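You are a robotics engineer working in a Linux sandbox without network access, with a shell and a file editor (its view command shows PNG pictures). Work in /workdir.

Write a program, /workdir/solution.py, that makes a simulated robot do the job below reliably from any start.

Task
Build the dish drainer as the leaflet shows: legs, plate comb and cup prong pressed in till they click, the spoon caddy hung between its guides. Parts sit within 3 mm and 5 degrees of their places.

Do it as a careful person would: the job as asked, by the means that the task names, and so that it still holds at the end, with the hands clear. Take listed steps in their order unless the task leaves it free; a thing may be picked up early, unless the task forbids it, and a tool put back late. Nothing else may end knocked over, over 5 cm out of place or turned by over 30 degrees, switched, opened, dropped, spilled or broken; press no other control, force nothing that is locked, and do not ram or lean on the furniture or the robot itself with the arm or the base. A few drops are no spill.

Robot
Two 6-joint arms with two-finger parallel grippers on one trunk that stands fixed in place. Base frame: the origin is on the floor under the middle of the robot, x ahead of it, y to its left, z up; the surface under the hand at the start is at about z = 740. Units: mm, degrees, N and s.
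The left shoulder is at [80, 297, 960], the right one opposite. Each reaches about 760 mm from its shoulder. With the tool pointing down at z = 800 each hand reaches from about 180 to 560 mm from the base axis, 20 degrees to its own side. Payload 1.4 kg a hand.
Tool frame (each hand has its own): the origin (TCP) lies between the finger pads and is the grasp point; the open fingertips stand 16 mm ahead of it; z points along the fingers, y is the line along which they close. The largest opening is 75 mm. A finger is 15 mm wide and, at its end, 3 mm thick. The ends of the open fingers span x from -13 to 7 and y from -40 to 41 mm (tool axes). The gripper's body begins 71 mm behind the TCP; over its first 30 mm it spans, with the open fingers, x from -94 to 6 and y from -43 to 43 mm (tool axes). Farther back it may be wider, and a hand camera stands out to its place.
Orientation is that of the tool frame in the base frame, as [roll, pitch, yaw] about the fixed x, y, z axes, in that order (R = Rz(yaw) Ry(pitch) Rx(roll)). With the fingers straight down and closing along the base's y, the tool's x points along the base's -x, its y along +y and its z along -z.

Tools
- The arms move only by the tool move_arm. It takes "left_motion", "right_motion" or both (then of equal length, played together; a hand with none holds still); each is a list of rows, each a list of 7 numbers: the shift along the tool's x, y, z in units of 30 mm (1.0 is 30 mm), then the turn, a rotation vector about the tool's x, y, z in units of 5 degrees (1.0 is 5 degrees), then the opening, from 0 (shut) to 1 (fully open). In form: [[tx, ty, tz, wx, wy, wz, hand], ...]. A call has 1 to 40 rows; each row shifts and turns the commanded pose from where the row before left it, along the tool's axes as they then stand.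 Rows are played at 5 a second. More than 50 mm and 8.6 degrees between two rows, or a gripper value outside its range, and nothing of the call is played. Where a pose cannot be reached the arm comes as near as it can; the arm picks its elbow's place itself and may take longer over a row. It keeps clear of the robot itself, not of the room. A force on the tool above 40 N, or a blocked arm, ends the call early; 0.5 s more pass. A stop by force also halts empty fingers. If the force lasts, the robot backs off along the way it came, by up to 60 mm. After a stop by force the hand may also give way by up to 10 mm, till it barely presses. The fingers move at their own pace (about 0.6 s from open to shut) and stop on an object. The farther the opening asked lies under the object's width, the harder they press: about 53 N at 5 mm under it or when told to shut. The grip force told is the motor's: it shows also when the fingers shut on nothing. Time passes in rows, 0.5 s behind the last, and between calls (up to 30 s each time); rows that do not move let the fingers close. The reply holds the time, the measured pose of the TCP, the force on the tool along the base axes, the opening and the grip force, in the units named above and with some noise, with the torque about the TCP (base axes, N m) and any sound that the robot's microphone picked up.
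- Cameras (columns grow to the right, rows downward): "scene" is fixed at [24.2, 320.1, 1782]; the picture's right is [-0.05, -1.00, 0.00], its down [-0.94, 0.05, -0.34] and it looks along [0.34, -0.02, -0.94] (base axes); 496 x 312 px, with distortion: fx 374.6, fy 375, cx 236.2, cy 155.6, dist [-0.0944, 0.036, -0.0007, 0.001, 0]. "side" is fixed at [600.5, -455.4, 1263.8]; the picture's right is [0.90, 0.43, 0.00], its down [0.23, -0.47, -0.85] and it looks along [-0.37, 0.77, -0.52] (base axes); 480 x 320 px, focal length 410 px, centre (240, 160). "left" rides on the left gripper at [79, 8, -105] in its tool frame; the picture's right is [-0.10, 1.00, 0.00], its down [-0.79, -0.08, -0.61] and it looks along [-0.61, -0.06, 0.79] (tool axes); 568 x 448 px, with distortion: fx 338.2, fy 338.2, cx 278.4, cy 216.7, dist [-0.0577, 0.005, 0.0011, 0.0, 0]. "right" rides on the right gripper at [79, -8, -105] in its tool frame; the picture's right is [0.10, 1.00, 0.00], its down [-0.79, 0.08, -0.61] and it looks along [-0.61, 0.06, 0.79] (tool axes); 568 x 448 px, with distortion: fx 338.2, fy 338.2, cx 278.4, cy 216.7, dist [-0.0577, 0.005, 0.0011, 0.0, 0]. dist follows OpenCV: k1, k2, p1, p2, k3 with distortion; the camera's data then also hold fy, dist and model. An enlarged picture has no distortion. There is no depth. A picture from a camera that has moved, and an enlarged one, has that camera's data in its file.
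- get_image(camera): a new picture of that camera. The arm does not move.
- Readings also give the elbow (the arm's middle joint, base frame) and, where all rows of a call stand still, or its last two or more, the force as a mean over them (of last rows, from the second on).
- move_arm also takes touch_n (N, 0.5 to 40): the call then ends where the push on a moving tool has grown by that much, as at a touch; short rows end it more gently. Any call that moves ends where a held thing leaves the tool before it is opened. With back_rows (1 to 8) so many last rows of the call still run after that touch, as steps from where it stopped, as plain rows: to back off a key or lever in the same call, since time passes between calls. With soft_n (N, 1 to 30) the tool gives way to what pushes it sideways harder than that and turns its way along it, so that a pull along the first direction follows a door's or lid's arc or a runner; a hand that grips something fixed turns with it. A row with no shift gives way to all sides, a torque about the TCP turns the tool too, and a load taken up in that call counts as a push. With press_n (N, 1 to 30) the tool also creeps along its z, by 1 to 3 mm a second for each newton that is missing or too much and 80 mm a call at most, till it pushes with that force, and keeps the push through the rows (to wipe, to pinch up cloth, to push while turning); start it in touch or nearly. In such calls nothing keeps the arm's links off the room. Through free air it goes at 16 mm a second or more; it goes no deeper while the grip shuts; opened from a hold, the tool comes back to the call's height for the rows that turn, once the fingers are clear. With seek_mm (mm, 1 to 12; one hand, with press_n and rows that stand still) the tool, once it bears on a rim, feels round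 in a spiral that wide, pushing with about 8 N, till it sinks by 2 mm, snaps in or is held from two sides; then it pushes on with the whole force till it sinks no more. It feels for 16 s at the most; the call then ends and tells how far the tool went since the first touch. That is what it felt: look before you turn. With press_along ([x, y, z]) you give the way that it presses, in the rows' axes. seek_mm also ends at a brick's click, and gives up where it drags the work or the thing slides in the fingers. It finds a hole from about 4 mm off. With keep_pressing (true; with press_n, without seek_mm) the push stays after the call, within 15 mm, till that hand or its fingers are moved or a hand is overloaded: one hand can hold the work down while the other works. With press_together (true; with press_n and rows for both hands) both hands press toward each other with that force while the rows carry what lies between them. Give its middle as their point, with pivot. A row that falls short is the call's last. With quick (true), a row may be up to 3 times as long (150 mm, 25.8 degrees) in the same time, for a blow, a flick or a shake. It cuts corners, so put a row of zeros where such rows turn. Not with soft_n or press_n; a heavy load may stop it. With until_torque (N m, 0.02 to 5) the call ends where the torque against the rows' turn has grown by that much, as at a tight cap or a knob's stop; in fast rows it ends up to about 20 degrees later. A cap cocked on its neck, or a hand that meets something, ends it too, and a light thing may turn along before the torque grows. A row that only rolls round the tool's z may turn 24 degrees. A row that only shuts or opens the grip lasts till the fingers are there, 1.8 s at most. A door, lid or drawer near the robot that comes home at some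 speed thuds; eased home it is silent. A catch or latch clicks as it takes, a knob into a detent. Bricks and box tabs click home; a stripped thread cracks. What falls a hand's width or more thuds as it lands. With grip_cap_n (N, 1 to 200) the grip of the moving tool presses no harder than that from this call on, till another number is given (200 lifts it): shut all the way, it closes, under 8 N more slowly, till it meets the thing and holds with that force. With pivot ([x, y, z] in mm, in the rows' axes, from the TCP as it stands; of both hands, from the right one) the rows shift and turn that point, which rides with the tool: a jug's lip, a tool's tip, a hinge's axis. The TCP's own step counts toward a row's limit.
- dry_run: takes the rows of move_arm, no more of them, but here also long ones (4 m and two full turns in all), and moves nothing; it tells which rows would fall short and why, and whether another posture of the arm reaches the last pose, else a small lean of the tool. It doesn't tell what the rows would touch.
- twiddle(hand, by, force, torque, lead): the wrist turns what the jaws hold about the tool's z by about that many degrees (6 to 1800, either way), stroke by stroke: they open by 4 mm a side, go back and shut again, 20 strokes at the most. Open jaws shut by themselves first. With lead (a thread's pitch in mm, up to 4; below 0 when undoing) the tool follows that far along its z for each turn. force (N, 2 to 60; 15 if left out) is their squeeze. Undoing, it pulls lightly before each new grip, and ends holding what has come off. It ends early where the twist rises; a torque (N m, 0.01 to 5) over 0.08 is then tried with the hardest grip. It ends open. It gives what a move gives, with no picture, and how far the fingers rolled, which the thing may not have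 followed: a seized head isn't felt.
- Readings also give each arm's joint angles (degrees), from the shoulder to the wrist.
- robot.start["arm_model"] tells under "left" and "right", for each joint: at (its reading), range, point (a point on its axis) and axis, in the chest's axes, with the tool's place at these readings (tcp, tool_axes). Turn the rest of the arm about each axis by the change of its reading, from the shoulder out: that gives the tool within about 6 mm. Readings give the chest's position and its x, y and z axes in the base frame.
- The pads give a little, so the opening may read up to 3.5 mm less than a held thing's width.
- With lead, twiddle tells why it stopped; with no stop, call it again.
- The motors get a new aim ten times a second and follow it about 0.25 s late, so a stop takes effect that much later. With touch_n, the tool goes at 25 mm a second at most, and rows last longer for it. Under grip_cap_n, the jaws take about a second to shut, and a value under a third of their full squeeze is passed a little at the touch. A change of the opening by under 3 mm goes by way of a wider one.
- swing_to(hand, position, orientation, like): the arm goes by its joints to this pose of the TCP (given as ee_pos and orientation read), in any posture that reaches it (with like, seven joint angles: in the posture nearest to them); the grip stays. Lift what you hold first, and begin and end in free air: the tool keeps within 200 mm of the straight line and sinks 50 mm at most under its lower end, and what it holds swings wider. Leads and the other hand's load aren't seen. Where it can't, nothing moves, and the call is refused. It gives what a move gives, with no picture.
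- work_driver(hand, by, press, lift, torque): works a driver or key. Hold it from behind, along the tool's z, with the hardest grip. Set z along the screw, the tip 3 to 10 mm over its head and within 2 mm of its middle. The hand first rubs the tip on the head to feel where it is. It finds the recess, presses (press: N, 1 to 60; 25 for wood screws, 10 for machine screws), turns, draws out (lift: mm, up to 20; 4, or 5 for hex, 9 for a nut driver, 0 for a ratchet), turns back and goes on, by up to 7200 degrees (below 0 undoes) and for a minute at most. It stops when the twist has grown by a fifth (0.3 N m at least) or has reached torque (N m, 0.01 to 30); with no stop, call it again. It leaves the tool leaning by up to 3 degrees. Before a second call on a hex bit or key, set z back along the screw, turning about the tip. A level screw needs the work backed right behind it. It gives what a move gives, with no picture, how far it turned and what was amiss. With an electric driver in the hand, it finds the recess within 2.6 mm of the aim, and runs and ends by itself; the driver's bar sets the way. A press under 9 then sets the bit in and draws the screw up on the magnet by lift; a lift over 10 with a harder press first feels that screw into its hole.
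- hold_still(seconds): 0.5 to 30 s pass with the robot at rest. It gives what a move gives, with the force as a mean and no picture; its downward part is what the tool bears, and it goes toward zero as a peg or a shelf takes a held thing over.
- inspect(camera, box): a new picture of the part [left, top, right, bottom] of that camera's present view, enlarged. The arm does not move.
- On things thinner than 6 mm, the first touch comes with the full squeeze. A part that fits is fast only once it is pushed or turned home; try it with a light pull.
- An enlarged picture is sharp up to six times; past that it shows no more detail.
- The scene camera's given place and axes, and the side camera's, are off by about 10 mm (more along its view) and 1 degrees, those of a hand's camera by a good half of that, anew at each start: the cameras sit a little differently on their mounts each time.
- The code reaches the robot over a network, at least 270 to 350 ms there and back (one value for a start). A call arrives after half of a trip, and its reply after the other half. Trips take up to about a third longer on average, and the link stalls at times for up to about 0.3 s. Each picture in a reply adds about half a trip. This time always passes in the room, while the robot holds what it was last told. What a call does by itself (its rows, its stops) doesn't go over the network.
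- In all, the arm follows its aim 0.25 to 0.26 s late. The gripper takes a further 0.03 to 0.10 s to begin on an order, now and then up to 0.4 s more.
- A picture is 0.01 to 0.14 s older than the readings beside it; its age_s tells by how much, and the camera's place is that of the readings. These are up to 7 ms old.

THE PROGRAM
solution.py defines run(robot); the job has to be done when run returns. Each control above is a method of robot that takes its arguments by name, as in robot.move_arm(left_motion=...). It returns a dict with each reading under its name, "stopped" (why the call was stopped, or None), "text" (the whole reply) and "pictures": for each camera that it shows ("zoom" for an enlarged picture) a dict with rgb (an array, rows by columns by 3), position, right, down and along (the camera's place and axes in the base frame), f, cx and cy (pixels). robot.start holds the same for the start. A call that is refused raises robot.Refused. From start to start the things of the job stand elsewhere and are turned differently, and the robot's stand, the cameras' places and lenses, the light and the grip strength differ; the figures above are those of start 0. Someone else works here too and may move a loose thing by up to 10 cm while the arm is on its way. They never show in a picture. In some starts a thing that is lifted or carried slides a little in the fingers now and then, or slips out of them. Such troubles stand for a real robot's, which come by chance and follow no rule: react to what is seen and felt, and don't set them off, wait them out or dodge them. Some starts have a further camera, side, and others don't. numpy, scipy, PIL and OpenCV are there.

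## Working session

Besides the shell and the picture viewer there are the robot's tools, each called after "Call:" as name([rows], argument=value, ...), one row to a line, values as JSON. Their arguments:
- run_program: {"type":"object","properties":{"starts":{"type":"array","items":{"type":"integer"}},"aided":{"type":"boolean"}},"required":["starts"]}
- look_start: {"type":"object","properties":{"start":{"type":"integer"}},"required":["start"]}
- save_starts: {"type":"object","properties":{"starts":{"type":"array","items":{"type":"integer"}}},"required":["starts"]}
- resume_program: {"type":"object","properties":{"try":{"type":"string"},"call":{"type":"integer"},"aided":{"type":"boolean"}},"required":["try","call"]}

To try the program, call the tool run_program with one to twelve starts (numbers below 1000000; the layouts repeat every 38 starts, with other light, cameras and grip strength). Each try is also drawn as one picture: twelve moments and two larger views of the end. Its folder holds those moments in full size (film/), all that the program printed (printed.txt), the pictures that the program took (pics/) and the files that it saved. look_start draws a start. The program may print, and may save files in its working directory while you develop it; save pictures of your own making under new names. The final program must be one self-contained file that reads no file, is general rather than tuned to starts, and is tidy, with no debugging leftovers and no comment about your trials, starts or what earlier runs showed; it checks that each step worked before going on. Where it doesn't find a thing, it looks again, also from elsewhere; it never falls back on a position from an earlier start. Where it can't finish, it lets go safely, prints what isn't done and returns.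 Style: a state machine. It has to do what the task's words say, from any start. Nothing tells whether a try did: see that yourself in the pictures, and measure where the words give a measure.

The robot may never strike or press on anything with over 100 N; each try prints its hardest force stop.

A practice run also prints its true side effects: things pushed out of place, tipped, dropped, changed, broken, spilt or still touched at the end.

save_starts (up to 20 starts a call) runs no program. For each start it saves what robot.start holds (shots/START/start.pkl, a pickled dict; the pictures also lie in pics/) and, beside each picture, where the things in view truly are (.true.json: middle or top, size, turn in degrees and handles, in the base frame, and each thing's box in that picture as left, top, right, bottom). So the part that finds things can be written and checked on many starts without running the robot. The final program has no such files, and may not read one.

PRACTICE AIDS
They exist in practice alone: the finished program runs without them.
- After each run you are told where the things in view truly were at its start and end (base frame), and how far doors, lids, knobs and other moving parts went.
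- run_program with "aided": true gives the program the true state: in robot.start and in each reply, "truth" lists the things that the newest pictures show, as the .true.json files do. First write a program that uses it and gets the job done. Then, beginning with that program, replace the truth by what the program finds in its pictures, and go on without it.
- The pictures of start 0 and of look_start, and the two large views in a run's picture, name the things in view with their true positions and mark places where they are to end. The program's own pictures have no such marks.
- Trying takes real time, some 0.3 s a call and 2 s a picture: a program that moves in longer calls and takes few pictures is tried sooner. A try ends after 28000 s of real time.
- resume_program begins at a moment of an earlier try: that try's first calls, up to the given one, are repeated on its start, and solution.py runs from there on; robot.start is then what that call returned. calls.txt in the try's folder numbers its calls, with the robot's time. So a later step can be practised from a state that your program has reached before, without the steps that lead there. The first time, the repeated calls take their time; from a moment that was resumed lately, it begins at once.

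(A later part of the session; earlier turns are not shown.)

```bash
cd /workdir; cat src/f_arm.py src/g_scene.py
```

```text
# ----------------------------------------------------------------------------------------------------------- arms

class Setback(Exception):
    """A step didn't go as it should; the job looks again and goes on."""


class Arm(Frame):
    """One arm. As a frame it is the true tool, which differs from the readings by a shift of the base and, in each
    joint, an offset, sag under weight, backlash and a rest that changes with the posture."""

    STIFFNESS = np.array([1.2, 1.15, 1.4, 0.19, 0.19, 0.19])    # N m a degree
    FRICTION = np.array([0.2, 0.65, 0.5, 0.2, 0.27, 0.33])      # degrees that a moving joint trails its command
    TRIM = np.array([0.05, -0.15, -0.1, 0, 0, 0])               # and that a joint at rest does
    WOBBLE = np.array([0.1, 0.07, 0.07, 0.15, 0.15, 0.15])

    def __init__(self, belief, robot, hand):
        super().__init__(belief, None, None, np.r_[12, 12, 12, 1, 1, 1, 3.5, 3, 3, 0, 0.04, 0.06, 0.3, 0.3, 0,
                                                   0.07, 0.03, 0.03, 0.07, 0.07, 0.07, self.WOBBLE])
        self.robot, self.hand = robot, hand
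        self.errors = np.r_[np.zeros(9), 0, 0.05, 0.1, 0.6, 0.5, 0, -0.14, np.zeros(11)]
        self.held, self.sounds, self.camera = None, '', None
        self.command = self.pose_in(robot.start)
        self.read(robot.start)
        self.opening = self.width

    def pose_in(self, reply):
        pose = shift(*reply[self.hand + '_ee_pos'])
        pose[:3, :3] = Rotation.from_euler('xyz', reply[self.hand + '_orientation'], degrees=True).as_matrix()
        return pose

    def read(self, reply):
        self.reply = reply
        self.read_pose = self.pose_in(reply)
        self.joints = solve_joints(self.hand, self.read_pose)
        if np.isnan(self.joints).any():
            angles, mirror = reply[self.hand + '_joint angles'], -SIDE[self.hand]
            self.joints = np.array([mirror * angles[0], angles[1], angles[3], angles[4],
                                    mirror * (90 - angles[5]), mirror * angles[6]])
        self.lag = np.nan_to_num(solve_joints(self.hand, self.command) - self.joints)
        self.width = reply[self.hand + '_grip_width']
        self.force = np.array(reply.get(self.hand + '_mean force') or reply[self.hand + '_contact_force'])
        self.causes = self.error_causes(self.joints, self.lag)
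        self.correct(0)

    def error_causes(self, joints, lag=0):
        rubbing = np.clip(lag, -self.FRICTION, self.FRICTION)
        load = weight_torques(self.hand, joints) - self.STIFFNESS * (lag - rubbing)
        return np.array([np.ones(6), load, rubbing / self.FRICTION, np.ones(6)])

    def joint_errors(self, causes):
        return (causes * self.errors[3:].reshape(4, 6)).sum(0)

    def correct(self, errors):
        self.errors = self.errors + errors
        self.links = shift(*self.errors[:3]) @ link_frames(self.hand, self.joints + self.joint_errors(self.causes))
        self.local = self.links[-1]

    def twists(self):
        joints = np.transpose([adjoint(link)[:, 3 + axis] for link, axis in zip(self.links, JOINT_AXES)])
        return np.hstack([np.eye(6, 3)] + [joints * cause for cause in self.causes])

    def bodies(self, camera):
        """The pieces of the arm, with their poses, that can get into a camera's view."""
        links = [] if camera is self.camera else [(body, self.links[link]) for link, body in LINK_BODIES.items()]
        return [(gripper_body(round(self.width), camera is not self.camera), self.pose())] + links

    def joints_for(self, poses):
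        """The readings at which the true tool has this pose; for an array of poses, nearly so."""
        true = solve_joints(self.hand, shift(*-self.errors[:3]) @ poses)
        near = true - self.joint_errors(self.error_causes(np.array([0, 70, 70, 20, 0, 0])))
        return near if true.ndim > 1 else true - self.joint_errors(self.error_causes(near))

    def joints_near(self, pose):
        """The same for one pose, which is drawn in where the arm would be too straight to feel forces."""
        inward = (arm_base(self.hand) - pose[:3, 3]) * (1, 1, 0)
        for way in range(0, 80, 2):
            joints = self.joints_for(shift(*way * inward / norm(inward)) @ pose)
            if joints[2] > 33:
                return joints
        raise Setback(f'the {self.hand} arm is too short')

    def take(self, reply):
        before = self.joints
        self.read(reply)
        kept = 0.98 * np.exp(-norm(self.joints - before) / 40)
        slot = slice(self.slot.stop - 6, self.slot.stop)
        self.belief.restate(slot, kept * np.eye(len(self.belief.cov))[slot], np.diag((1 - kept ** 2) * self.WOBBLE ** 2))
        self.correct(np.r_[np.zeros(21), (kept - 1) * self.errors[-6:]])
        self.sounds += str(reply.get('heard') or '')

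    def play(self, path):
        """Commands these joint angles, a row for each, or more where the step is too long for one."""
        rows, poses = [], [self.command]
        for joints in path:
            if np.isnan(joints).any():
                raise Setback(f'the {self.hand} arm is too short')
            start = poses[-1]
            move = to_move(inv(start) @ tool_pose(self.hand, np.clip(joints + self.TRIM, JOINT_LOW, JOINT_HIGH)))
            count = int(max(norm(move[:3]) / 48, norm(move[3:]) / 8.3)) + 1
            for k in range(count):
                poses.append(start @ from_move(move * (k + 1) / count))
                step = to_move(inv(poses[-2]) @ poses[-1])
                rows.append([*(step[:3] / 30).tolist(), *(step[3:] / 5).tolist(), min(self.opening / 75, 1.0)])
        for first in range(0, len(rows), 40):
            motion = {self.hand + '_motion': rows[first:first + 40]}
            if 'fall short' in self.robot.dry_run(**motion)['text']:
                raise Setback(f'the {self.hand} arm cannot get there')
            reply = self.robot.move_arm(**motion)
            self.command = poses[min(first + 40, len(rows))]
            self.take(reply)
            if reply['stopped']:
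                self.stand_still()
                raise Setback(reply['stopped'])

    def stand_still(self):
        """After a stop the commanded pose isn't known exactly; a swing to where the arm stands settles it."""
        self.command = self.read_pose
        position, orientation, like = (self.reply[f'{self.hand}_{name}'] for name in ('ee_pos', 'orientation', 'joint angles'))
        self.take(self.robot.swing_to(hand=self.hand, position=position, orientation=orientation, like=like))

    def aim(self):
        """The joint angles that the arm is being told."""
        return self.joints + self.lag - self.TRIM

    def travel(self, waypoints, pace=1.0):
        """Goes through these joint angles, easing in and out."""
        waypoints = np.array([self.aim(), *waypoints])
        poses = [tool_pose(self.hand, joints) for joints in waypoints]
        moves = np.array([to_move(inv(a) @ b) for a, b in zip(poses, poses[1:])])
        rows = np.r_[0, np.cumsum(np.maximum(norm(moves[:, :3]) / 26, norm(moves[:, 3:]) / 5) + 1e-6)] / pace
        times = rows[-1] * np.sin(np.linspace(0, np.pi / 2, int(rows[-1]) + 3)[1:]) ** 2
        self.play(np.transpose([np.interp(times, rows, column) for column in waypoints.T]))

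    def line_to(self, pose, pace=0.5):
        """Moves the tool straight to the pose, leading each joint by what friction holds it back."""
        start = self.pose()
        move = to_move(inv(start) @ pose)
        path = np.array([self.joints_near(start @ from_move(move * share)) for share in np.linspace(0, 1, 7)[1:]])
        self.travel(path + np.clip((path - self.joints) / 0.4, -1, 1) * self.FRICTION, pace)

    def rise(self, height):
        self.line_to(shift(z=height) @ self.pose())

    def nudge(self, move, point):
        """Adds a small move, in the room's axes and about the point, to the command."""
        moved = shift(*point) @ from_move(move) @ shift(*-point) @ self.pose()
        self.play([self.aim() + self.joints_for(moved) - self.joints_for(self.pose())])

    def miss(self, goal, points):
        """The way from the tool's pose to the goal, for each of the points, which ride on the tool."""
        return apply(goal, points) - apply(self.pose(), points)

    def lower(self, goal, points, tolerance=None):
        """Sinks to the goal in small steps; with a tolerance, it steers the points sideways to within that.
        False if something holds the tool up."""
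        start, unanswered, waits, free_force = self.pose(), 0, 0, np.clip(self.force[2], -1, 2)
        for _ in range(40):
            misses = self.miss(goal, points)
            above, aside = -misses[:, 2].mean(), norm(misses[:, :2]).max()
            wait = tolerance is not None and aside > tolerance + max(above, 0) / 3 + waits / 10
            if above < 1 and not wait:
                return True
            move = np.zeros(6)
            if tolerance is not None:
                move = np.r_[0.55 * misses.mean(0), (0.25, 0.25, 0.5) * to_move(goal @ inv(self.pose()))[3:]]
            move[2] = -min(0.6 * above, 0 if wait else 3.5)
            self.nudge(move, apply(self.pose(), points).mean(0))
            sunk = max(above + self.miss(goal, points)[:, 2].mean(), 0)
            unanswered = max(unanswered - move[2] - 2.5 * sunk, 0)
            waits += wait
            pushed_aside = tolerance is None and norm(self.miss(start, points).mean(0)[:2]) > 4.5
            if unanswered > (1 if pushed_aside or self.force[2] > free_force + 4.5 else 8) or waits > 12:
                break
        return False

    def push(self, goal, point, force):
        """Bears down at the point, with the tool held at the goal sideways."""
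        goal = shift(z=self.pose()[2, 3] - goal[2, 3]) @ goal
        joints = self.joints_for(goal) + joint_torques(self.links[:6], point, (0, 0, -force)) / self.STIFFNESS
        self.play([self.aim() + (joints - self.aim()) * share for share in (0.33, 0.67, 1, 1)])

    def set_opening(self, opening, rows=5):
        self.opening = opening
        self.play([self.aim()] * rows)
# -------------------------------------------------------------------------------------------------------- looking

class Scene:
    """The arms, cameras and things, and the looking that keeps them up to date."""

    FIT_NOISE = np.diag(np.square([0.15, 0.15, 0.25, 0.08, 0.08, 0.05]))
    SURE, SEEN, GONE = 0.55, 0.36, 0.3      # scores of a fit

    def __init__(self, robot):
        self.robot, self.belief = robot, Belief()
        self.arms = [Arm(self.belief, robot, hand) for hand in SIDE]
        pictures = {name: robot.start['pictures'].get(name) or self.picture(name) for name in ('scene', *SIDE)}
        for arm in self.arms:
            arm.camera = Camera(self.belief, arm.hand, pictures[arm.hand], arm)
        self.overhead = Camera(self.belief, 'scene', pictures['scene'])
        self.things = [Thing(self.belief, name) for name in
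                       ('tray', 'leaflet', 'basket', 'pan', 'comb', 'caddy', 'prong', 'leg', 'leg', 'leg', 'leg')]
        self.tray, self.leaflet, self.basket, self.pan, self.comb, self.caddy, self.prong, *self.legs = self.things
        self.large, self.inserts = self.things[:4], [self.comb, self.prong, self.caddy]
        self.parts = self.legs + [self.basket] + self.inserts       # in the leaflet's order

    def goals(self, part):
        """The places (support, seat) where a part belongs."""
        if part.name == 'leg':
            return [(self.pan, socket) for socket in SOCKETS]
        if part is self.basket:
            return [(self.pan, BASKET_SEAT @ turn) for turn in self.pan.kind.turns if all(leg.fitted for leg in self.legs)]
        return [(self.basket, BASKET_PLACES[part.name])] if part.name in BASKET_PLACES and self.basket.fitted else []

    def join_stand(self):
        """Once all legs are in, the pan and they are seen as one thing."""
        if all(leg.fitted and leg in self.things for leg in self.legs):
            self.things, self.pan.shape = self.large + [self.comb, self.caddy, self.prong], stand_shape()

    def free_seats(self, part):
        """The places made for a part, those on the tray too, that no other part is in."""
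        others = [thing.pose()[:3, 3] for thing in self.things if thing.found and thing.kind is part.kind and thing is not part]
        return [(support, seat) for support, seat in [(self.tray, holder) for holder in HOLDERS if part.name == 'leg'] + self.goals(part)
                if support.found and all(norm((support.pose() @ seat)[:3, 3] - other) > 15 for other in others)]

    def sits_at(self, part, support, seat):
        """Whether the part is within what the job allows of this place."""
        middle = shift(*part.shape.centre)
        off = to_move(inv(pose_on(support, seat) @ middle) @ part.pose() @ middle)
        return part.parent is support and norm(off[:3]) < 2.8 and norm(off[3:]) < min(4.5, 150 / part.shape.radius)

    def picture(self, name):
        return self.robot.get_image(camera=name)['pictures'][name]

    def view(self, camera, point=None, radius=0.0):
        """A picture, enlarged round the point if one is given. One taken since the arms last moved will do."""
        moment = max(arm.reply['time'] for arm in self.arms)
        if camera.moment != moment:
            camera.moment, camera.views = moment, []
        lens, corners, suitable = camera.lens, None, [view for view in camera.views if view.f[0] < 1.05 * camera.lens.f[0]]
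        if point is not None:
            seen = apply(inv(camera.pose()), point)
            half = max(radius * lens.f[0] * norm(seen) / max(seen[2], 1) ** 2, lens.size[1] / 12)
            if lens.shows(seen) and half < lens.size[1] / 2.4:
                middle = np.clip(lens.project(seen), half, lens.size - half)
                corners = np.r_[middle - half, middle + half].astype(int).tolist()
                suitable = [view for view in camera.views if view.f[0] > 0.35 * lens.f[0] * lens.size[1] / half
                            and view.shows(seen + 0.6 * radius * np.array([(1, 1, 0), (-1, -1, 0)])).all()]
        if not suitable:
            suitable = [View(self.robot.inspect(camera=camera.name, box=corners)['pictures']['zoom'] if corners
                             else self.picture(camera.name))]
            camera.views += suitable
        return suitable[-1]

    def blockers(self, camera, thing):
        """What may hide the thing. The basket's slats would be mistaken for its edges, so it hides all behind it."""
        basket = self.basket
        within = thing in self.inserts and (thing.holder() or thing.parent is basket or basket.covers(thing.centre()))
        bodies = [(Body([basket.shape.bounds]), basket.pose(), 1.5) if other is basket and not within else
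                  (other.shape, other.pose(), -0.5 if other in self.large else 0.7)
                  for other in self.things if other.found and other is not thing]
        bodies += [(body, pose, 0.5) for arm in self.arms for body, pose in arm.bodies(camera)]
        return [(body, inv(camera.pose()) @ pose, margin) for body, pose, margin in bodies]

    def doubt(self, camera, frame):
        """The covariance of a frame's pose as the camera sees it."""
        slope = self.belief.sensitivity(frame, camera)
        cov = slope @ self.belief.cov @ slope.T + self.FIT_NOISE
        if camera is self.overhead:     # from that far, depth and tilt hardly show
            sight = apply(inv(frame.pose()), camera.pose()[:3, 3]) / 150
            cov += block_diag(np.outer(sight, sight), 0.1 * (np.eye(3) - np.outer(sight, sight) / (sight @ sight)))
        return cov

    def fit(self, camera, view, thing, slack=0):
        return fit_shape(view, thing.shape, inv(camera.pose()) @ thing.pose(), self.doubt(camera, thing) + slack,
                         self.blockers(camera, thing))

    def accept(self, camera, frame, fit):
        move = to_move(inv(frame.pose()) @ camera.pose() @ fit.pose)
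        self.belief.learn(self.belief.sensitivity(frame, camera), self.doubt(camera, frame), move, fit.information)

    def observe(self, camera, view, thing):
        """True if the picture shows the thing about where it should be, False if not, None if it can't tell.
        The thing is taken to have shifted a little where that fits clearly better."""
        best, best_slack = self.fit(camera, view, thing), None
        if best is None:
            return None
        in_own_hand = thing.holder() is not None and thing.holder() is camera.parent
        if thing.holder():
            shifts = [(2, 2, 3, 3), (5, 6, 10, 6)] if in_own_hand else []
        elif thing in self.large:
            shifts = [(2, 0.2, 0.1, 1)] if best.amount > 60 else []
        else:
            shifts = [] if thing.fitted else [(2.5, 0.5, 1, 2)]
        for sigmas in shifts[:1 + (best.score < self.SURE)]:
            slack = thing.spread(*sigmas)
            fit = self.fit(camera, view, thing, slack)
            if fit.amount > 0.6 * best.amount and fit.score > max(best.score, self.SEEN) + 0.04 + luck(fit):
                best, best_slack = fit, slack
        if best.score < self.SEEN + luck(best):
            return False if best.score < min(self.SEEN - luck(best), self.GONE - 0.05 * in_own_hand) else None
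        if best_slack is not None:
            thing.unsettle(best_slack)
        thing.looks += in_own_hand
        if thing.looks <= 3 or not in_own_hand:
            self.accept(camera, thing, best)
        return True

    def observe_all(self, camera, view, target=None):
        """Observes all that a hand sees, a held thing first, then by how much shows of each. Small things other
        than the target are left out while they could be mistaken for each other."""
        def rank(thing):
            points = apply(inv(camera.pose()) @ thing.pose(), thing.shape.cloud[::7])
            hidden = gripper_body(round(camera.parent.width), False).hides(apply(camera.local, points), camera.local[:3, 3])
            return thing.holder() is not None, (view.shows(points) & ~hidden).mean() * thing.shape.radius

        return {thing: self.observe(camera, view, thing) for thing in sorted(self.things, key=rank, reverse=True)
                if thing.found and thing is not self.leaflet
                and (thing is target or thing in self.large or np.trace(self.doubt(camera, thing)[:3, :3]) < 150)}

    def check(self, *things):
        """Observes things that are close together in an enlarged picture from overhead."""
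        view = self.view(self.overhead, things[0].centre(), things[0].shape.radius + 25)
        return {thing: self.observe(self.overhead, view, thing) for thing in things}

    def loose(self):
        """The things that can get elsewhere by themselves; the basket stands for all that it is built up with."""
        return [thing for thing in self.things if not thing.holder() and not (thing.fitted and FITTINGS[thing.name].clicks)
                and not (thing is self.pan and self.basket.fitted)]

    def missing(self):
        return [thing for thing in self.things if not thing.found and thing is not self.leaflet]

    def see_fingers(self, arm, view):
        """Finds the fingers in a picture of the hand's own camera, which tells how that camera sits."""
        fingers = Shape(finger_solids(FINGER, arm.width), 1.5, outline_only=True)
        fit = fit_shape(view, fingers, inv(arm.camera.local), self.doubt(arm.camera, arm), ())
        if fit is not None and fit.score > self.SEEN:
            self.accept(arm.camera, arm, fit._replace(information=fit.information / 2))
```

```bash
cd /workdir; cat src/h_find.py src/i_plan.py; cat dev/dbg.py dev/drop.py dev/build.py
```

```text
# -------------------------------------------------------------------------------------------------------- finding

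Guess = namedtuple('Guess', 'parent local sigmas')
Candidate = namedtuple('Candidate', 'worth guess view pose', defaults=(0.0, None, None, None))


class Finder:
    """Finds things whose place isn't known: patches of their colour are tried against their shape."""

    CERTAIN, LIKELY = 0.87, 0.72    # worths of a candidate

    def __init__(self, scene):
        self.scene = scene

    def unexplained(self, camera, view, thing):
        """Where the picture has the thing's colour and no known thing accounts for that."""
        alike = view.likeness(thing.kind.colour)
        for other in self.scene.things:
            colours = {thing.kind.colour, other.kind.colour}
            similar = len(colours) == 1 or colours == {'grey', 'white'} and thing.name != 'leg' or other.name == 'leaflet'
            if similar and other.found and other is not thing and not (thing.fitted and other is thing.parent):
                alike *= 1 - view.silhouette(other.shape.solids, inv(camera.pose()) @ other.pose())
        for body, pose in (piece for arm in self.scene.arms for piece in arm.bodies(camera)):
            alike *= 1 - view.silhouette(body.solids, inv(camera.pose()) @ pose)
        return alike

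    def patches(self, camera, thing):
        """The likeliest places (x, y, floor): the thing's colour in a patch of its size, and not round about."""
        basket, grid, found = self.scene.basket, ground_grid(thing.shape.radius / 10), []
        floors = [(TABLE + BASKET_SEAT[2, 3] * thing.fitted, True)]
        if thing is basket and self.scene.goals(basket):
            floors.append((TABLE + BASKET_SEAT[2, 3] + 13, self.scene.pan.covers(grid)))    # on top of the pins
        if thing in self.scene.inserts and basket.found:
            floors.append((basket.pose()[2, 3] + 5, basket.covers(grid)))
        self.scene.view(camera)
        maps = [(view, self.unexplained(camera, view, thing)) for view in sorted(camera.views, key=lambda view: view.f[0])]
        for floor, allowed in floors:
            points = apply(inv(camera.pose()), grid + (0, 0, floor + 0.7 * thing.shape.centre[2]))
            ground = np.zeros(grid.shape[:2], np.float32)
            for view, alike in maps:
                ground = np.where(view.shows(points), sample(alike, view.project(points)), ground)
            around = [ndimage.shift(cv2.blur(ground, (3, 3)), (11 * np.cos(a), 11 * np.sin(a)), order=0, mode='nearest')
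                      for a in np.arange(16) * np.pi / 8]
            blobs = (cv2.GaussianBlur(ground, (0, 0), 3.5) - np.sort(around, axis=0)[9:13].mean(0)) * allowed
            found += [(value, *grid[row, column, :2], floor) for value, (column, row) in peaks(blobs, 4, 5) if value > 0.03]
        return [place for _, *place in sorted(found, reverse=True)[:4]]

    def guesses(self, camera, view, thing, x, y, floor):
        """The ways of resting near a place in which the thing's edges suit the picture best."""
        scene, back, rated = self.scene, inv(camera.pose()), []
        blockers = scene.blockers(camera, thing)
        if thing.shape.radius < 100 and (scene.tray.covers((x, y, TABLE)) or scene.pan.covers((x, y, TABLE))):
            floor = max(floor, TABLE + 4)
        for rest in thing.kind.rests:
            sigmas = (5, 3, 6, 8) if tilt_of(rest) or floor > TABLE + 75 else (5, 0.3, 0.1, 6)
            for yaw in yaws_of(thing.kind, rest, 7.5 if thing.shape.radius > 100 else 15):
                pose = resting(thing.shape, rest, x, y, floor, yaw)
                match = yaw < 360 / MARKS.get(thing.name, (1,))[0] and Match(view, thing.shape, back @ pose, blockers)
                if match and match.amount > LEAST_EDGE:
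                    pixels = view.project(apply(back, apply(pose, thing.shape.centre) + np.eye(3, k=-1)))
                    slope = (pixels[1:] - pixels[0]).T
                    size = thing.shape.radius * norm(slope.T).max()
                    rated += [(value, Guess(None, shift(*np.linalg.solve(slope, way)) @ pose, sigmas))
                              for value, way in match.slide(0.6 * size, int(np.clip(size / 40, 2, 5)), 1)]
        return [guess for _, guess in sorted(rated, key=lambda pair: -pair[0])[:6]]

    def rate(self, camera, view, thing, guess, former):
        """What the guess is worth, by its edges and by how much more of its colour is within its outline than outside."""
        thing.put(guess.parent, guess.local, *guess.sigmas)
        fit, thing.found = self.scene.fit(camera, view, thing), False
        if fit is None or fit.score < self.scene.SEEN + 1.5 * luck(fit):
            return Candidate()
        alike, inside = self.unexplained(camera, view, thing), view.silhouette(thing.shape.solids, fit.pose)
        near = cv2.dilate(inside, np.ones((3, 3)), iterations=2 + int(np.sqrt(inside.sum()) / 12)) - inside
        agreement = (alike * inside).sum() / (inside.sum() + 1) - (alike * near).sum() / (near.sum() + 1)
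        turn = self.turn_by_marks(camera, view, thing, fit.pose, former) if thing.name in MARKS else np.eye(4)
        if turn is None or agreement < 0.1:
            return Candidate()
        usual = 0.1 * (guess.parent is not None) - 0.04 * (tilt_of(guess.local) > 45)
        worth = fit.score + min(agreement, 0.3) + 0.1 * agreement + usual
        return Candidate(worth, guess._replace(local=guess.local @ turn), view, fit.pose @ turn)

    def turn_by_marks(self, camera, view, thing, pose, former):
        """The turn that puts the thing's marks where the picture has them. Where that isn't clear, the one that comes
        nearest to its former pose, if it had one."""
        count, colour, marks = MARKS[thing.name]
        log = np.log(view.smooth + 4)
        tint = cv2.dilate(log[..., 1] - log[..., 0] if colour == 'teal' else view.likeness(colour), np.ones((5, 5)))
        turns = [rot(2, 360 * k / count) for k in range(count)]
        shown = [sample(tint, view.project(apply(pose @ turn, marks))).min() for turn in turns]
        if np.diff(np.sort(shown))[-1] > 0.1:
            return turns[np.argmax(shown)]
        return None if former is None else max(turns, key=lambda turn: np.trace(inv(former) @ camera.pose() @ pose @ turn))

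    def find(self, camera, thing):
        """Looks closely at the thing's seats, then at what may be it in the whole picture. True if it is found."""
        scene, best = self.scene, Candidate()
        former, thing.found = thing.pose(), False
        known = former if former[2, 3] > 0 else None
        for support, seat in [] if thing.fitted else scene.free_seats(thing):
            if best.worth < self.CERTAIN:
                view = scene.view(camera, apply(support.pose() @ seat, thing.shape.centre), thing.shape.radius + 15)
                best = max(best, self.rate(camera, view, thing, Guess(support, seat, (0.7, 1, 1.5, 1)), known), key=first)
        for x, y, floor in self.patches(camera, thing) if best.worth < self.CERTAIN else ():
            if best.worth < self.CERTAIN:
                view = scene.view(camera, (x, y, floor + thing.shape.centre[2]), thing.shape.radius + 30)
                best = max([best] + [self.rate(camera, view, thing, guess, known)
                                     for guess in self.guesses(camera, view, thing, x, y, floor)], key=first)
        if best.worth > self.LIKELY:
            self.adopt(camera, thing, best)
        else:
            thing.put(None, former, 5, 1, 1, 3)
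            thing.found = False
        return thing.found

    def adopt(self, camera, thing, candidate):
        """A guess that came from the picture itself says nothing of where the thing is; the fit alone does."""
        scene, (parent, local, (sideways, up, tilt, turn)) = self.scene, candidate.guess
        thing.put(parent, local, sideways if parent else 100, up, tilt, turn if parent else 30)
        scene.accept(camera, thing, refine(candidate.view, thing.shape, inv(camera.pose()) @ thing.pose(),
                                           scene.doubt(camera, thing), scene.blockers(camera, thing), candidate.pose, 1))
        thing.ambiguous = parent is None and thing.name in LOOKALIKES
        if thing not in scene.large and parent is None and scene.tray.covers(thing.centre()):
            thing.ride_on(scene.tray, 0, 0, 0, 0)

    def rate_lookalikes(self, camera, thing):
        """How much an enlarged picture speaks for each of the ways round that look alike from afar."""
        scene, seen = self.scene, inv(camera.pose()) @ thing.pose()
        view, blockers = scene.view(camera, thing.centre(), thing.shape.radius + 15), scene.blockers(camera, thing)
        cov = scene.doubt(camera, thing) + thing.spread(3, 3, 4, 4)
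        fits = [fit_shape(view, thing.shape, seen @ turn, adjoint(inv(turn)) @ cov @ adjoint(inv(turn)).T, blockers)
                for turn in LOOKALIKES[thing.name]]
        return np.array([fit.score for fit in fits]) * min(fit.amount for fit in fits) if all(fits) else 0
# ------------------------------------------------------------------------------------------------------- planning

HOVER = 90.0    # how far over a grasp or a place the hand comes and goes

# One carry: the arm, its grasp on the part as it now stands, and where the part goes, on which support.
Carry = namedtuple('Carry', 'cost arm grasp support seat final')


def strain(joints, margin=3):
    """How awkward a posture is; infinite where the arm can't take it with so many degrees to spare."""
    _, _, elbow, pitch, bend, roll = np.moveaxis(joints, -1, 0)
    possible = ((joints > JOINT_LOW + margin) & (joints < JOINT_HIGH - margin)).all(-1) & (elbow > 33 + margin)
    cost = (np.maximum(55 - elbow, 0) / 15) ** 2 + (np.maximum(pitch - 72, 0) / 10) ** 2 + (bend / 30) ** 2 + (roll / 80) ** 2
    return np.where(possible, cost, np.inf)


def clearance(body, pose, cloud):
    """How far a body at this pose stays from the points and from the table."""
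    points = apply(inv(pose), cloud)
    points = points[body.bounds.outside_by(points) < 40]
    return body.outside_by(points).min(initial=min(40, apply(pose, body.corners)[:, 2].min() - TABLE))


def trunk_gap(hand, joints, opening, lifts=(0,)):
    """How far the gripper stays from the robot's trunk at these readings, and when lifted by so much from there."""
    corners = apply(tool_pose(hand, joints), gripper_body(opening).corners)
    return TRUNK.outside_by(np.vstack([corners + (0, 0, lift) for lift in lifts])).min() - 10


class GraspCosts:
    """For each arm, pose of a part and grasp, the cost of having the hand there. Until an entry is checked for
    collisions it is only a lower bound."""

    def __init__(self, arms, part, poses, grasps, cloud):
        self.arms, self.part, self.poses, self.grasps, self.cloud = arms, part, np.array(poses), grasps, cloud
        self.holds = part.kind.turns @ np.array([grasp.pose for grasp in grasps])[:, None]
        self.tools = self.poses[:, None, None] @ self.holds
        margin, lift = (1, 40) if len(grasps) == 1 else (3, 60)     # a grasp yet to be made may turn out differently
        self.options = np.array([strain(arm.joints_for(self.tools), margin)
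                                 + 0.2 * strain(arm.joints_for(shift(z=lift) @ self.tools), margin) for arm in arms])
        self.options += np.array([grasp.cost for grasp in grasps])[:, None] / 2
        for arm, hold in part.failed_holds:
            if arm in arms:
                self.options[arms.index(arm)] += 4 * (norm((self.holds - hold) * (50, 50, 50, 1)).max(-1) < 11)
        self.costs, self.checked = self.options.min(-1), set()

    def turn(self, entry):
        return self.options[entry].argmin()

    def holds_up(self, entry):
        """Makes the cost of an entry (arm, pose, grasp) exact; False if that raised it."""
        before = self.costs[entry]
        cloud = np.vstack([self.cloud, apply(self.poses[entry[1]], self.part.shape.cloud)])
        while (option := (*entry, self.turn(entry))) not in self.checked and np.isfinite(self.options[option]):
            self.checked.add(option)
            self.options[option] += self.tightness(self.arms[entry[0]], self.tools[option[1:]], self.grasps[entry[2]], cloud)
        self.costs[entry] = self.options[entry].min()
        return self.costs[entry] == before

    def tightness(self, arm, tool, grasp, cloud):
        """The cost of having little room; that includes the room that the command needs for pressing."""
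        joints = arm.joints_for(tool)
        gap = np.min([clearance(gripper_body(grasp.opening), tool, cloud),
                      trunk_gap(arm.hand, joints, grasp.opening, np.arange(-20, HOVER + 1, 10))])
        if not gap > 0.5:
            return np.inf
        bend = joint_torques(link_frames(arm.hand, joints)[:6], tool[:3, 3], (0, 0, -1)) / arm.STIFFNESS
        cramped = FITTINGS[self.part.name].clicks and sum(trunk_gap(arm.hand, joints + force * bend, grasp.opening) < 0
                                                          for force in (5, 10, 15, 20))
        return (max(7 - gap, 0) / 2.5) ** 2 + 4 * cramped

    def grasp(self, entry):
        return self.grasps[entry[2]]._replace(pose=self.holds[entry[2], self.turn(entry)])


class Planner:
    RELAY = 8.0     # the cost of putting a part down on the way
    CELL = 2        # mm in the map of the table

    def __init__(self, scene):
        self.scene = scene
        self.table = np.zeros(ground_grid(self.CELL).shape[:2], np.uint8)   # where there is known to be table

    def cloud(self, without=None):
        return np.vstack([np.zeros((0, 3))] + [apply(thing.pose(), thing.shape.cloud) for thing in self.scene.things
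                                               if thing.found and thing is not without])

    def cells(self, points):
        return (np.clip(points[..., :2], AREA[0], AREA[1] - self.CELL) - AREA[0]) / self.CELL

    def map_table(self, camera, view):
        """The table lies under and between the things, and goes on as far as the picture shows the same colour."""
        cloud, between = self.cloud(), np.zeros_like(self.table)
        cv2.fillConvexPoly(between, cv2.convexHull(self.cells(cloud[cloud[:, 2] < TABLE + 3]).astype(np.int32)), 1)
        points = apply(inv(camera.pose()), ground_grid(self.CELL) + (0, 0, TABLE))
        log = np.log(sample(view.smooth, view.project(points)) + 4)
        tint = cv2.blur(np.dstack([log[..., ::2] - log[..., 1:2], log[..., 1] / 5]), (3, 3))
        bare = (between > 0) & ~np.any([thing.covers(ground_grid(self.CELL)) for thing in self.scene.large], axis=0)
        alike = (norm(tint - np.median(tint[bare], axis=0)) < 0.11) & view.shows(points)
        _, regions = cv2.connectedComponents(cv2.morphologyEx(alike | between, cv2.MORPH_OPEN, np.ones((7, 7))))
        whole = cv2.morphologyEx(np.uint8(regions == np.median(regions[between > 0])), cv2.MORPH_CLOSE, np.ones((25, 25)),
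                                 borderValue=0)
        self.table = cv2.erode(whole, np.ones((15, 15))) | between

    def over_table(self, point):
        return sample(self.table, self.cells(point[:2] + 50 * np.array(QUADRANTS))).all()

    def spots(self, part, rests, step):
        """Free places (support, seat) on the table, the tray or the pan; those nearest to both arms."""
        free, grid = self.table.copy(), ground_grid(step).reshape(-1, 3)
        free[tuple(self.cells(self.cloud(part)).astype(int).T[::-1])] = 0
        room = cv2.distanceTransform(free, cv2.DIST_L2, 5) * self.CELL
        grid, poses = grid[sample(room, self.cells(grid)) > 12], []
        for rest in rests:
            for yaw in yaws_of(part.kind, rest, 30):
                pose = resting(part.shape, rest, 0, 0, TABLE, yaw)
                outline = np.unique(apply(pose, part.shape.cloud) * (1, 1, 0) // 4, axis=0) * 4 + 2
                poses += [shift(*point) @ pose for point in grid[sample(room, self.cells(grid[:, None] + outline)).min(1) > 9]]
        poses.sort(key=lambda pose: sum(norm(pose[:3, 3] - arm_base(hand)) for hand in SIDE))
        places = []
        for pose in poses[:1200]:
            support = next((thing for thing in (self.scene.tray, self.scene.pan) if thing.covers(pose[:3, 3])), None)
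            places.append((support, inv(support.pose()) @ shift(z=4) @ pose if support else pose))
        return places

    def stops(self, part):
        """The places where a part can be left standing; a leg needs a socket for that."""
        return self.scene.free_seats(part) if part.name == 'leg' else self.spots(part, part.kind.rests[:1], 15)

    def costs(self, part, places, arms, grasps):
        return GraspCosts(arms, part, [pose_on(*place) for place in places], grasps, self.cloud(part))

    def surcharge(self, part, support, seat):
        """How awkward this place makes the later steps."""
        if part is not self.scene.basket:
            return 0.0
        return sum(min(self.costs(later, [(support, seat @ BASKET_PLACES[later.name])], self.scene.arms,
                                  later.kind.grasps).costs.min(), 40) for later in self.scene.inserts)

    def next_carry(self, part, goals):
        """The first carry of the cheapest way to one of the goals, or None. It thinks of putting the part down on the
        way, and of rarer grasps, only where it sees no good way without."""
        grasps = part.kind.grasps
        best = self.cheapest(part, goals, [], grasps)
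        if best is None or best.cost > 1.6 * self.RELAY:
            best = self.cheapest(part, goals, self.stops(part), grasps)
        if best is None:
            lying = self.spots(part, part.kind.rests[1:], 40)
            best = self.cheapest(part, goals, self.stops(part) + lying, grasps + part.kind.rescues)
        return best

    def cheapest(self, part, goals, stops, grasps):
        """Finds the cost still to go from each place, backward from the goals; then checks the best way for
        collisions, and does that over till the best way holds up."""
        arms, places = self.scene.arms, goals + stops
        table = self.costs(part, places, arms, grasps)
        if part.parent in arms:
            first_arms, pick = [part.parent], None
            width = round(part.parent.width)
            drop = self.costs(part, places, first_arms, [Grasp(inv(part.local), width, min(width + 14, 75), 0)])
        else:
            first_arms, pick, drop = arms, self.costs(part, [(None, part.pose())], arms, grasps), table
        ends = [self.surcharge(part, *goal) for goal in goals]
        ends = np.r_[ends - np.min(ends), np.full(len(stops), np.inf)]
        while True:
            to_go = [ends]
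            for _ in range(3 * bool(stops)):
                onward = (table.costs + to_go[-1][:, None]).min(1, keepdims=True)
                to_go.append(np.where(np.isfinite(ends), ends, self.RELAY + (table.costs + onward).min((0, 2))))
            total = drop.costs + to_go.pop()[:, None] + (pick.costs if pick else 0)
            arm, place, grasp = entry = np.unravel_index(total.argmin(), total.shape)
            if np.isinf(total[entry]):
                return None
            checks = [(drop, entry)] + [(pick, (arm, 0, grasp))] * bool(pick)
            support, seat = places[place]
            carry = (Carry(total[entry], first_arms[arm], pick.grasp((arm, 0, grasp)), support, seat, place < len(goals)) if pick else
                     Carry(total[entry], first_arms[arm], drop.grasps[0], support, seat @ part.kind.turns[drop.turn(entry)], place < len(goals)))
            while place >= len(goals):
                total = table.costs[:, place:place + 1] + table.costs + to_go.pop()[:, None]
                arm, later, grasp = np.unravel_index(total.argmin(), total.shape)
                checks += [(table, (arm, place, grasp)), (table, (arm, later, grasp))]
                place = later
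            if all([costs.holds_up(entry) for costs, entry in checks]):
                return carry

    def route(self, arm, goal):
        """Joint angles to pass on the way to the goal, so that the hand and its load keep clear of the things."""
        cloud, start = self.cloud(arm.held), arm.joints
        opening = round(max(arm.width, arm.opening))
        bodies = [(gripper_body(opening), np.eye(4))]
        if arm.held:
            bodies.append((Body([arm.held.shape.bounds]), arm.held.local))

        def gap_at(joints):
            tool = shift(*arm.errors[:3]) @ tool_pose(arm.hand, joints + arm.joint_errors(arm.causes))
            return min([clearance(body, tool @ local, cloud) for body, local in bodies]
                       + [trunk_gap(arm.hand, joints, opening) * 3 + 30])

        wanted, best = min(28, 0.8 * gap_at(start), 0.8 * gap_at(goal)), None
        for shoulder, elbow in ((0, 0), (5, 0), (10, 4), (16, 6), (20, 20), (28, 15), (35, 35)):
            lift = np.array([0, -shoulder, elbow, 0, 0, 0])
            corners = np.clip([start, start + lift, goal + lift, goal], JOINT_LOW + 1, JOINT_HIGH - 1)
            path = np.vstack([np.linspace(a, b, int(abs(b - a).max() / 3) + 2)[1:] for a, b in zip(corners, corners[1:])])
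            gap = min(map(gap_at, path))
            if best is None or gap > best[0] + 1:
                best = gap, path
            if gap >= wanted:
                break
        return best[1]
# ---- development wrapper: records calls, draws fits
import pickle as _pk, os as _os, time as _time, traceback as _tb
np.set_printoptions(precision=1, suppress=True, linewidth=200)
def _pack(r):
    if not isinstance(r,dict) or not r.get('pictures'): return r
    return dict(r,pictures={k:dict(p,rgb=cv2.imencode('.png',p['rgb'])[1]) for k,p in r['pictures'].items()})
class Rec:
    def __init__(s, robot):
        s._r=robot; s.start=robot.start; s.Refused=robot.Refused; s.log=[]; s.truth=[]; s.t=0
    def __getattr__(s, name):
        f=getattr(s._r,name)
        def g(**k):
            if name=='dry_run':
                r=f(**k)
                if 'every row' not in r['text']: s.log.append((name,k,r));LOG('DRY',r['text'])
                return r
            if len(s.log)>1000: raise SystemError('too many calls')
            try: r=f(**k)
            except s.Refused as e: s.log.append((name,k,str(e))); LOG('REFUSED',name,e); raise
            s.log.append((name,k,_pack(r)));s.t=r.get('time',s.t)
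            if 'pictures' not in r or not r['pictures']:
                x={a:b for a,b in r.items() if not a.startswith(('left','right','chest','stopped in','stops so')) and a not in('text','time','pictures','truth') and b}
                if x: LOG('  EXTRA',x)
            else: s.truth=r.get('truth') or []
            return r
        return g
_REC=None; _LOG=[]; _OV={}; _SUM=[]; _J=[]
def LOG(*a): _LOG.append('[%d] '%len(_REC.log)+' '.join(str(round(x,2) if isinstance(x,float) else x) for x in a))
def _draw(S,camera,view,shape,pose,ok,bl,name):
    n=len(_REC.log)
    if _OV.get('v') is not view: _OV.update(v=view,im=cv2.resize(view.rgb,None,fx=2,fy=2,interpolation=cv2.INTER_CUBIC))
    im=_OV['im'];m=Match(view,shape,pose,bl)
    for q in ((m.pixels[m.weight>.1]+.5)*2-.5).round().astype(int): im[q[1]:q[1]+2,q[0]:q[0]+2]=(0,0,255) if ok else (255,0,0)
    cv2.imwrite('ov_%03d.jpg'%n,im[...,::-1],[1,88])
def _true(th):
    ts=[t for t in _REC.truth if t['name'].endswith(th.name)]
    return min(ts,key=lambda t:norm(t['centre']-th.centre())) if ts else None
def _terr(th):
    t=_true(th);return '' if t is None else apply(th.pose(),th.kind.shape.centre)-t['centre']
_obs=Scene.observe
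def _observe(S,camera,view,thing,*a,**k):
    before=inv(camera.pose())@thing.pose();fits=[];f0=S.fit
    def fit(*a,**k):
        f=f0(*a,**k);fits.append(f);return f
    S.fit=fit
    try: r=_obs(S,camera,view,thing,*a,**k)
    finally: del S.fit
    if fits[0] is not None:
        now=inv(camera.pose())@thing.pose()
        LOG('   see',camera.name,thing.name+'*'*isinstance(thing.parent,Arm),{True:'ok',False:'NO',None:'??'}[r],' '.join('%.2f/%d'%(f.score,f.amount) for f in fits if f),to_move(inv(before)@now),'T',_terr(thing))
        _draw(S,camera,view,thing.shape,now,r,S.blockers(camera,thing),thing.name)
    return r
Scene.observe=_observe
def _wrap(cls,name,pre=None,post=None):
    f=getattr(cls,name)
    def g(s,*a,**k):
        if pre: pre(s,*a,**k)
        r=f(s,*a,**k)
        if post: post(s,r,*a,**k)
        return r
    g.__name__=name;setattr(cls,name,g)
def _state(name):
    def pre(s):
        LOG('STATE',name,s.part and s.part.name,'t=%.0f'%_REC.t);_J[:]=[s]
        if name=='approach': _SUM.append(' %s:%s'%(s.part.name[:3],s.arm.hand[0]))
        if name in('set_down','recover'): _SUM.append({'set_down':'_','recover':'!'}[name])
        if name=='release': LOG('  height',s.height())
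    _wrap(Job,name,pre)
for _n in 'survey search calibrate choose approach grip carry set_down seat press pull release recover finish examine lay_down'.split():
    if hasattr(Job,_n): _state(_n)
_wrap(Job,'replan',post=lambda s,r,*a:LOG('PLAN',s.part.name,s.arm.hand,s.plan.cost,'lean',180-tilt_of(s.plan.grasp.pose),s.plan.grasp.pose[:3,3],'w',s.plan.grasp.width,s.plan.final,pose_on(s.plan.support,s.plan.seat)[:3,3]))
def _lowered(a,r,goal,points,tol=None):
    m=a.miss(goal,points);LOG('  lower',r,tol,'miss',m.mean(0),'max',norm(m[:,:2]).max(),'rot',to_move(goal@inv(a.pose()))[3:],'F',a.force,'h',_J[0].height() if a.held else '')
    if tol is None and a.held and _J[0].plan.final: _SUM.append('(%.0f)'%_J[0].height())
_wrap(Arm,'lower',post=_lowered)
_wrap(Arm,'nudge',pre=lambda a,m,p:setattr(a,'_p',a.pose()),post=lambda a,r,m,p:LOG('      nudge',m,'went',apply(a.pose()@inv(a._p),p)-p,'F',a.force))
_wrap(Arm,'push',post=lambda a,r,g,p,f:(LOG('  push',f,'miss',a.miss(g,(0,0,0)),'F',a.force,a.sounds),f>2 and 'snap' in a.sounds and _SUM.append('*%d'%f)))
_wrap(Arm,'set_opening',post=lambda a,r,*x:LOG('  width',a.width,a.force))
_wrap(Finder,'rate',post=lambda s,r,c,v,th,g,f:r.worth>0 and LOG('   rate',c.name,th.name,r.worth))
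_wrap(Finder,'find',post=lambda s,r,c,th:LOG('FIND',c.name,th.name,r,th.centre(),tilt_of(th.pose())))
_wrap(Finder,'rate_lookalikes',post=lambda s,r,c,th:LOG('LOOKALIKES',th.name,r))
_wrap(Setback,'__init__',pre=lambda s,t:LOG('SETBACK',t))
_run=run
def run(robot):
    global _REC
    _REC=Rec(robot);t=_time.time();c=_time.process_time()
    try: _run(_REC)
    except Exception: print(_tb.format_exc()[-900:]); LOG(_tb.format_exc())
    finally:
        open('log.txt','w').write('\n'.join(_LOG)+'\n')
        if not _os.environ.get('REPLAY'): _pk.dump(dict(start=robot.start,log=_REC.log),open('rec.pkl','wb'))
        print(''.join(_SUM),'| wall %.0f cpu %.0f'%(_time.time()-t,_time.process_time()-c))
# ---- test harness: lets parts go at random moments of lifting or carrying
_DROPS={}
_play=Arm.play
def _dplay(a,path):
    J=_J[0] if _J else None;st=next((l.split()[2] for l in _LOG[::-1] if ' STATE ' in l),'')
    if not _DROPS:
        rng=np.random.default_rng(int(abs(a.robot.start['left_ee_pos'][0]*10+a.robot.start['left_ee_pos'][1]*1000)))
        for n in ('leg','basket','comb','prong','caddy'): _DROPS[n]=(rng.choice(['grip','grip','carry']),rng.uniform(.15,1)) if rng.random()<DROP_P.get(n,0) else None
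    d=a.held and _DROPS.get(a.held.name)
    if d and d[0]==st and len(path)>3:
        _DROPS[a.held.name]=None;k=max(1,min(int(d[1]*len(path)),len(path)-1));_play(a,path[:k])
        LOG('DROP',a.held.name,a.held.centre());_SUM.append('{drop %s z%.0f}'%(st,a.held.pose()[2,3]-740))
        a.robot._r.move_arm(**{a.hand+'_motion':[[0]*6+[min((a.width+7)/75,1)]]*4})
        path=list(path[k:])+[path[-1]]*3
    _play(a,path)
Arm.play=_dplay
DROP_P=dict(leg=.5,basket=.3,comb=.5,prong=.5,caddy=.5)
"""python dev/build.py [extra files...]  -> solution.py ; lib only -> dev/lib.py"""
import glob,sys
parts=sorted(glob.glob('/workdir/src/[a-z]_*.py'))
text='\n\n\n'.join(open(p).read().rstrip('\n') for p in parts)+'\n'
open('/workdir/dev/lib.py','w').write(text)
if sys.argv[1:]!=['lib']:
    for e in sys.argv[1:]: text+='\n\n'+open('/workdir/dev/'+e).read()
    open('/workdir/solution.py','w').write(text)
```

```bash
cd /workdir/dev; python build.py dbg.py drop.py; cat t_plan.py | head -50; export OPENBLAS_NUM_THREADS=1; time python t_plan.py 2>&1 | tail -45
```

```text
import sys,time
from fake import *
def setup(s):
    S=Scene(Fake(start(s),{}))
    for t in truth(s):
        n=t['name'].split()[-1];th=next((x for x in S.things if x.name==n and not x.found),None)
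        if th and n!='leg': th.put(None,shift(*t['centre'][:2],t['foot_top_z'][0])@rot(2,t['yaw'])@shift(y=-4*(n=='caddy')),1,1,1,1)
    for l,h in zip(S.legs,HOLDERS): l.put(S.tray,h,1,1,1,1)
    if not S.leaflet.found: S.leaflet.put(None,shift(S.pan.pose()[0,3]+275,S.pan.pose()[1,3],740)@rot(2,-90),1,1,1,1)
    P=Planner(S)
    if all(t.found for t in S.things): P.map_table(S.overhead,S.overhead.lens);return S,P
def go(S,P,part,goals,c=None):
    o=part.name[:3]
    for i in range(5):
        c=c or P.next_carry(part,goals)
        if c is None: return o+' NONE!!'
        o+=' %s%.0f/%d'%(c.arm.hand[0],c.cost,c.grasp.width);part.put(c.support,c.seat,1,1,1,1)
        if c.final: part.fitted=True;return o
        o+='@%s'%(c.support.name if c.support else 'table');c=None
if __name__=='__main__':
  for s in map(int,sys.argv[1:]) if sys.argv[1:] else range(38):
    r=setup(s)
    if not r: print(s,'incomplete');continue
    S,P=r;t=time.time();out=[]
    for g in sorted(S.goals(S.legs[0]),key=lambda g:-norm(pose_on(*g)[:3,3]-arm_base('right'))):
        leg=min([l for l in S.legs if not l.fitted],key=lambda l:norm(l.centre()-arm_base('left')));out.append(go(S,P,leg,[g]))
    for part in [S.basket]+S.inserts:
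        if S.goals(part): out.append(go(S,P,part,S.goals(part)))
    print(s,', '.join(out),'%.0fs'%(time.time()-t))
0 leg l0/19, leg l0/19, leg l0/19, leg l1/19, bas l2/3, com l1/40, pro l1/19, cad l4/2 0s
1 leg l0/19, leg l0/19, leg r0/19, leg r0/19, bas l2/3, com r5/4, pro r3/19, cad r5/2 0s
2 leg l0/19, leg l1/19, leg r2/19, leg r0/19, bas l1/3, com r13/4@table l0/40, pro r2/19, cad r10/55@table l1/55 1s
3 leg l1/19, leg l2/19, leg l2/19, leg r0/19, bas l2/3, com r18/4@table l4/40, pro r2/19, cad r3/55 1s
4 leg l1/19, leg r2/19, leg r1/19, leg r0/19, bas l0/3, com r7/4, pro r1/19, cad r10/55@table l1/55 1s
5 leg l0/19, leg l0/19, leg l0/19, leg l0/19, bas l3/3, com l5/4, pro l3/19, cad r10/55@table l1/55 1s
6 leg l0/19, leg l0/19, leg l0/19, leg l0/19, bas l2/3, com l3/40, pro l2/19, cad l2/2 0s
7 leg l0/19, leg l0/19, leg l0/19, leg l0/19, bas l1/3, com l4/4, pro l1/19, cad r10/55@tray l1/55 0s
8 leg l0/19, leg l1/19, leg l1/19, leg r0/19, bas l2/3, com r15/4@table l2/4, pro r3/19, cad r2/55 1s
9 leg l1/19, leg l4/19, leg r1/19, leg r0/19, bas l2/3, com r18/4@table l2/40, pro r1/19, cad r11/55@table l2/55 1s
10 leg l1/19, leg l1/19, leg l0/19, leg l0/19, bas l2/3, com l3/40, pro l7/19, cad l3/2 0s
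11 leg l0/19, leg l1/19, leg r0/19, leg r0/19, bas l0/3, com r10/40@table l1/40, pro r0/19, cad r11/55@table l3/55 2s
12 leg l0/19, leg l2/19, leg r1/19, leg r0/19, bas l2/3, com r20/4@tray l6/40, pro r2/19, cad r15/55@tray l7/55 1s
13 leg l0/19, leg l2/19, leg r0/19, leg r0/19, bas l1/3, com r18/4@table r5/40, pro r0/19, cad r1/55 1s
14 leg l0/19, leg l0/19, leg l1/19, leg r0/19, bas l1/3, com l11/4, pro r1/19, cad l12/55 0s
15 leg l0/19, leg l0/19, leg l0/19, leg r0/19, bas l2/3, com l10/4, pro r8/19@table l0/19, cad r10/55@table l1/55 3s
16 leg l0/19, leg l0/19, leg r1/19, leg r0/19, bas l2/3, com l6/40, pro r0/19, cad l6/55 0s
17 leg l0/19, leg l0/19, leg l2/19, leg r0/19, bas l2/3, com l1/40, pro l2/19, cad l1/2 0s
18 leg l1/19, leg l2/19, leg l3/19, leg r0/19, bas l3/3, com r13/4@table l0/40, pro r10/19@table l1/19, cad r12/2@table l3/2 2s
19 leg l0/19, leg l1/19, leg l0/19, leg l0/19, bas l0/3, com l8/4, pro l3/19, cad l3/55 0s
20 leg l0/19, leg l0/19, leg l0/19, leg l0/19, bas l2/3, com l2/40, pro l1/19, cad l1/55 0s
21 leg l0/19, leg l0/19, leg l0/19, leg r0/19, bas l1/3, com l7/4, pro l8/19, cad r9/55@table l0/55 1s
22 leg l0/19, leg l2/19, leg l0/19, leg l6/19, bas l1/3, com l3/40, pro r3/19, cad r10/55@table l1/55 1s
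23 leg l0/19, leg l1/19, leg r0/19, leg r0/19, bas l0/3, com r5/4, pro r0/19, cad r9/55@table l1/2 1s
24 leg l2/19, leg r3/19, leg r1/19, leg r0/19, bas l3/3, com r14/4@table l2/40, pro r2/19, cad r9/55@table l1/2 1s
25 leg l1/19, leg l0/19, leg l0/19, leg l1/19, bas l3/3, com l10/4, pro r8/19@table l0/19, cad r9/55@table l1/55 2s
26 leg l0/19, leg l0/19, leg l0/19, leg r0/19, bas l2/3, com l6/40, pro r2/19, cad r4/2 0s
27 leg l1/19, leg l0/19, leg l1/19, leg l2/19, bas l1/3, com r13/4@table l0/40, pro r10/19@table l0/19, cad r10/55@table l1/55 2s
28 leg l0/19, leg l2/19, leg r0/19, leg r0/19, bas l5/3, com r16/4@table l2/4, pro r0/19, cad r3/2 1s
29 leg l0/19, leg l1/19, leg l1/19, leg r0/19, bas l0/3, com r6/4, pro r4/19, cad r2/55 0s
30 leg l0/19, leg l0/19, leg l0/19, leg r1/19, bas l1/3, com l8/4, pro r8/19@table l0/19, cad l6/55 1s
31 leg l2/19, leg l3/19, leg l2/19, leg r0/19, bas l2/3, com r8/4, pro r10/19@table l1/19, cad r12/55 1s
32 leg l0/19, leg l1/19, leg l0/19, leg r0/19, bas l0/3, com l7/40, pro r2/19, cad r10/55@table l2/55 1s
33 leg l0/19, leg l0/19, leg l0/19, leg r0/19, bas l0/3, com l11/4, pro r2/19, cad r10/55@table l2/55 1s
34 leg l0/19, leg l1/19, leg r2/19, leg r0/19, bas l1/3, com r7/4, pro r8/19@table l0/19, cad r3/2 2s
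35 leg l2/19, leg l2/19, leg l2/19, leg r1/19, bas l1/3, com r12/4@table l0/40, pro r9/19@table l1/19, cad r5/55 2s
36 leg l0/19, leg l0/19, leg l1/19, leg r0/19, bas l2/3, com r9/4, pro r8/19@table l0/19, cad r9/55@table l1/55 4s
37 leg l1/19, leg l1/19, leg l1/19, leg r2/19, bas l2/3, com r14/4@table l0/40, pro r10/19@table l0/19, cad r10/2@table l1/2 2s
real	0m44.749s
user	0m40.893s
sys	0m4.024s
```

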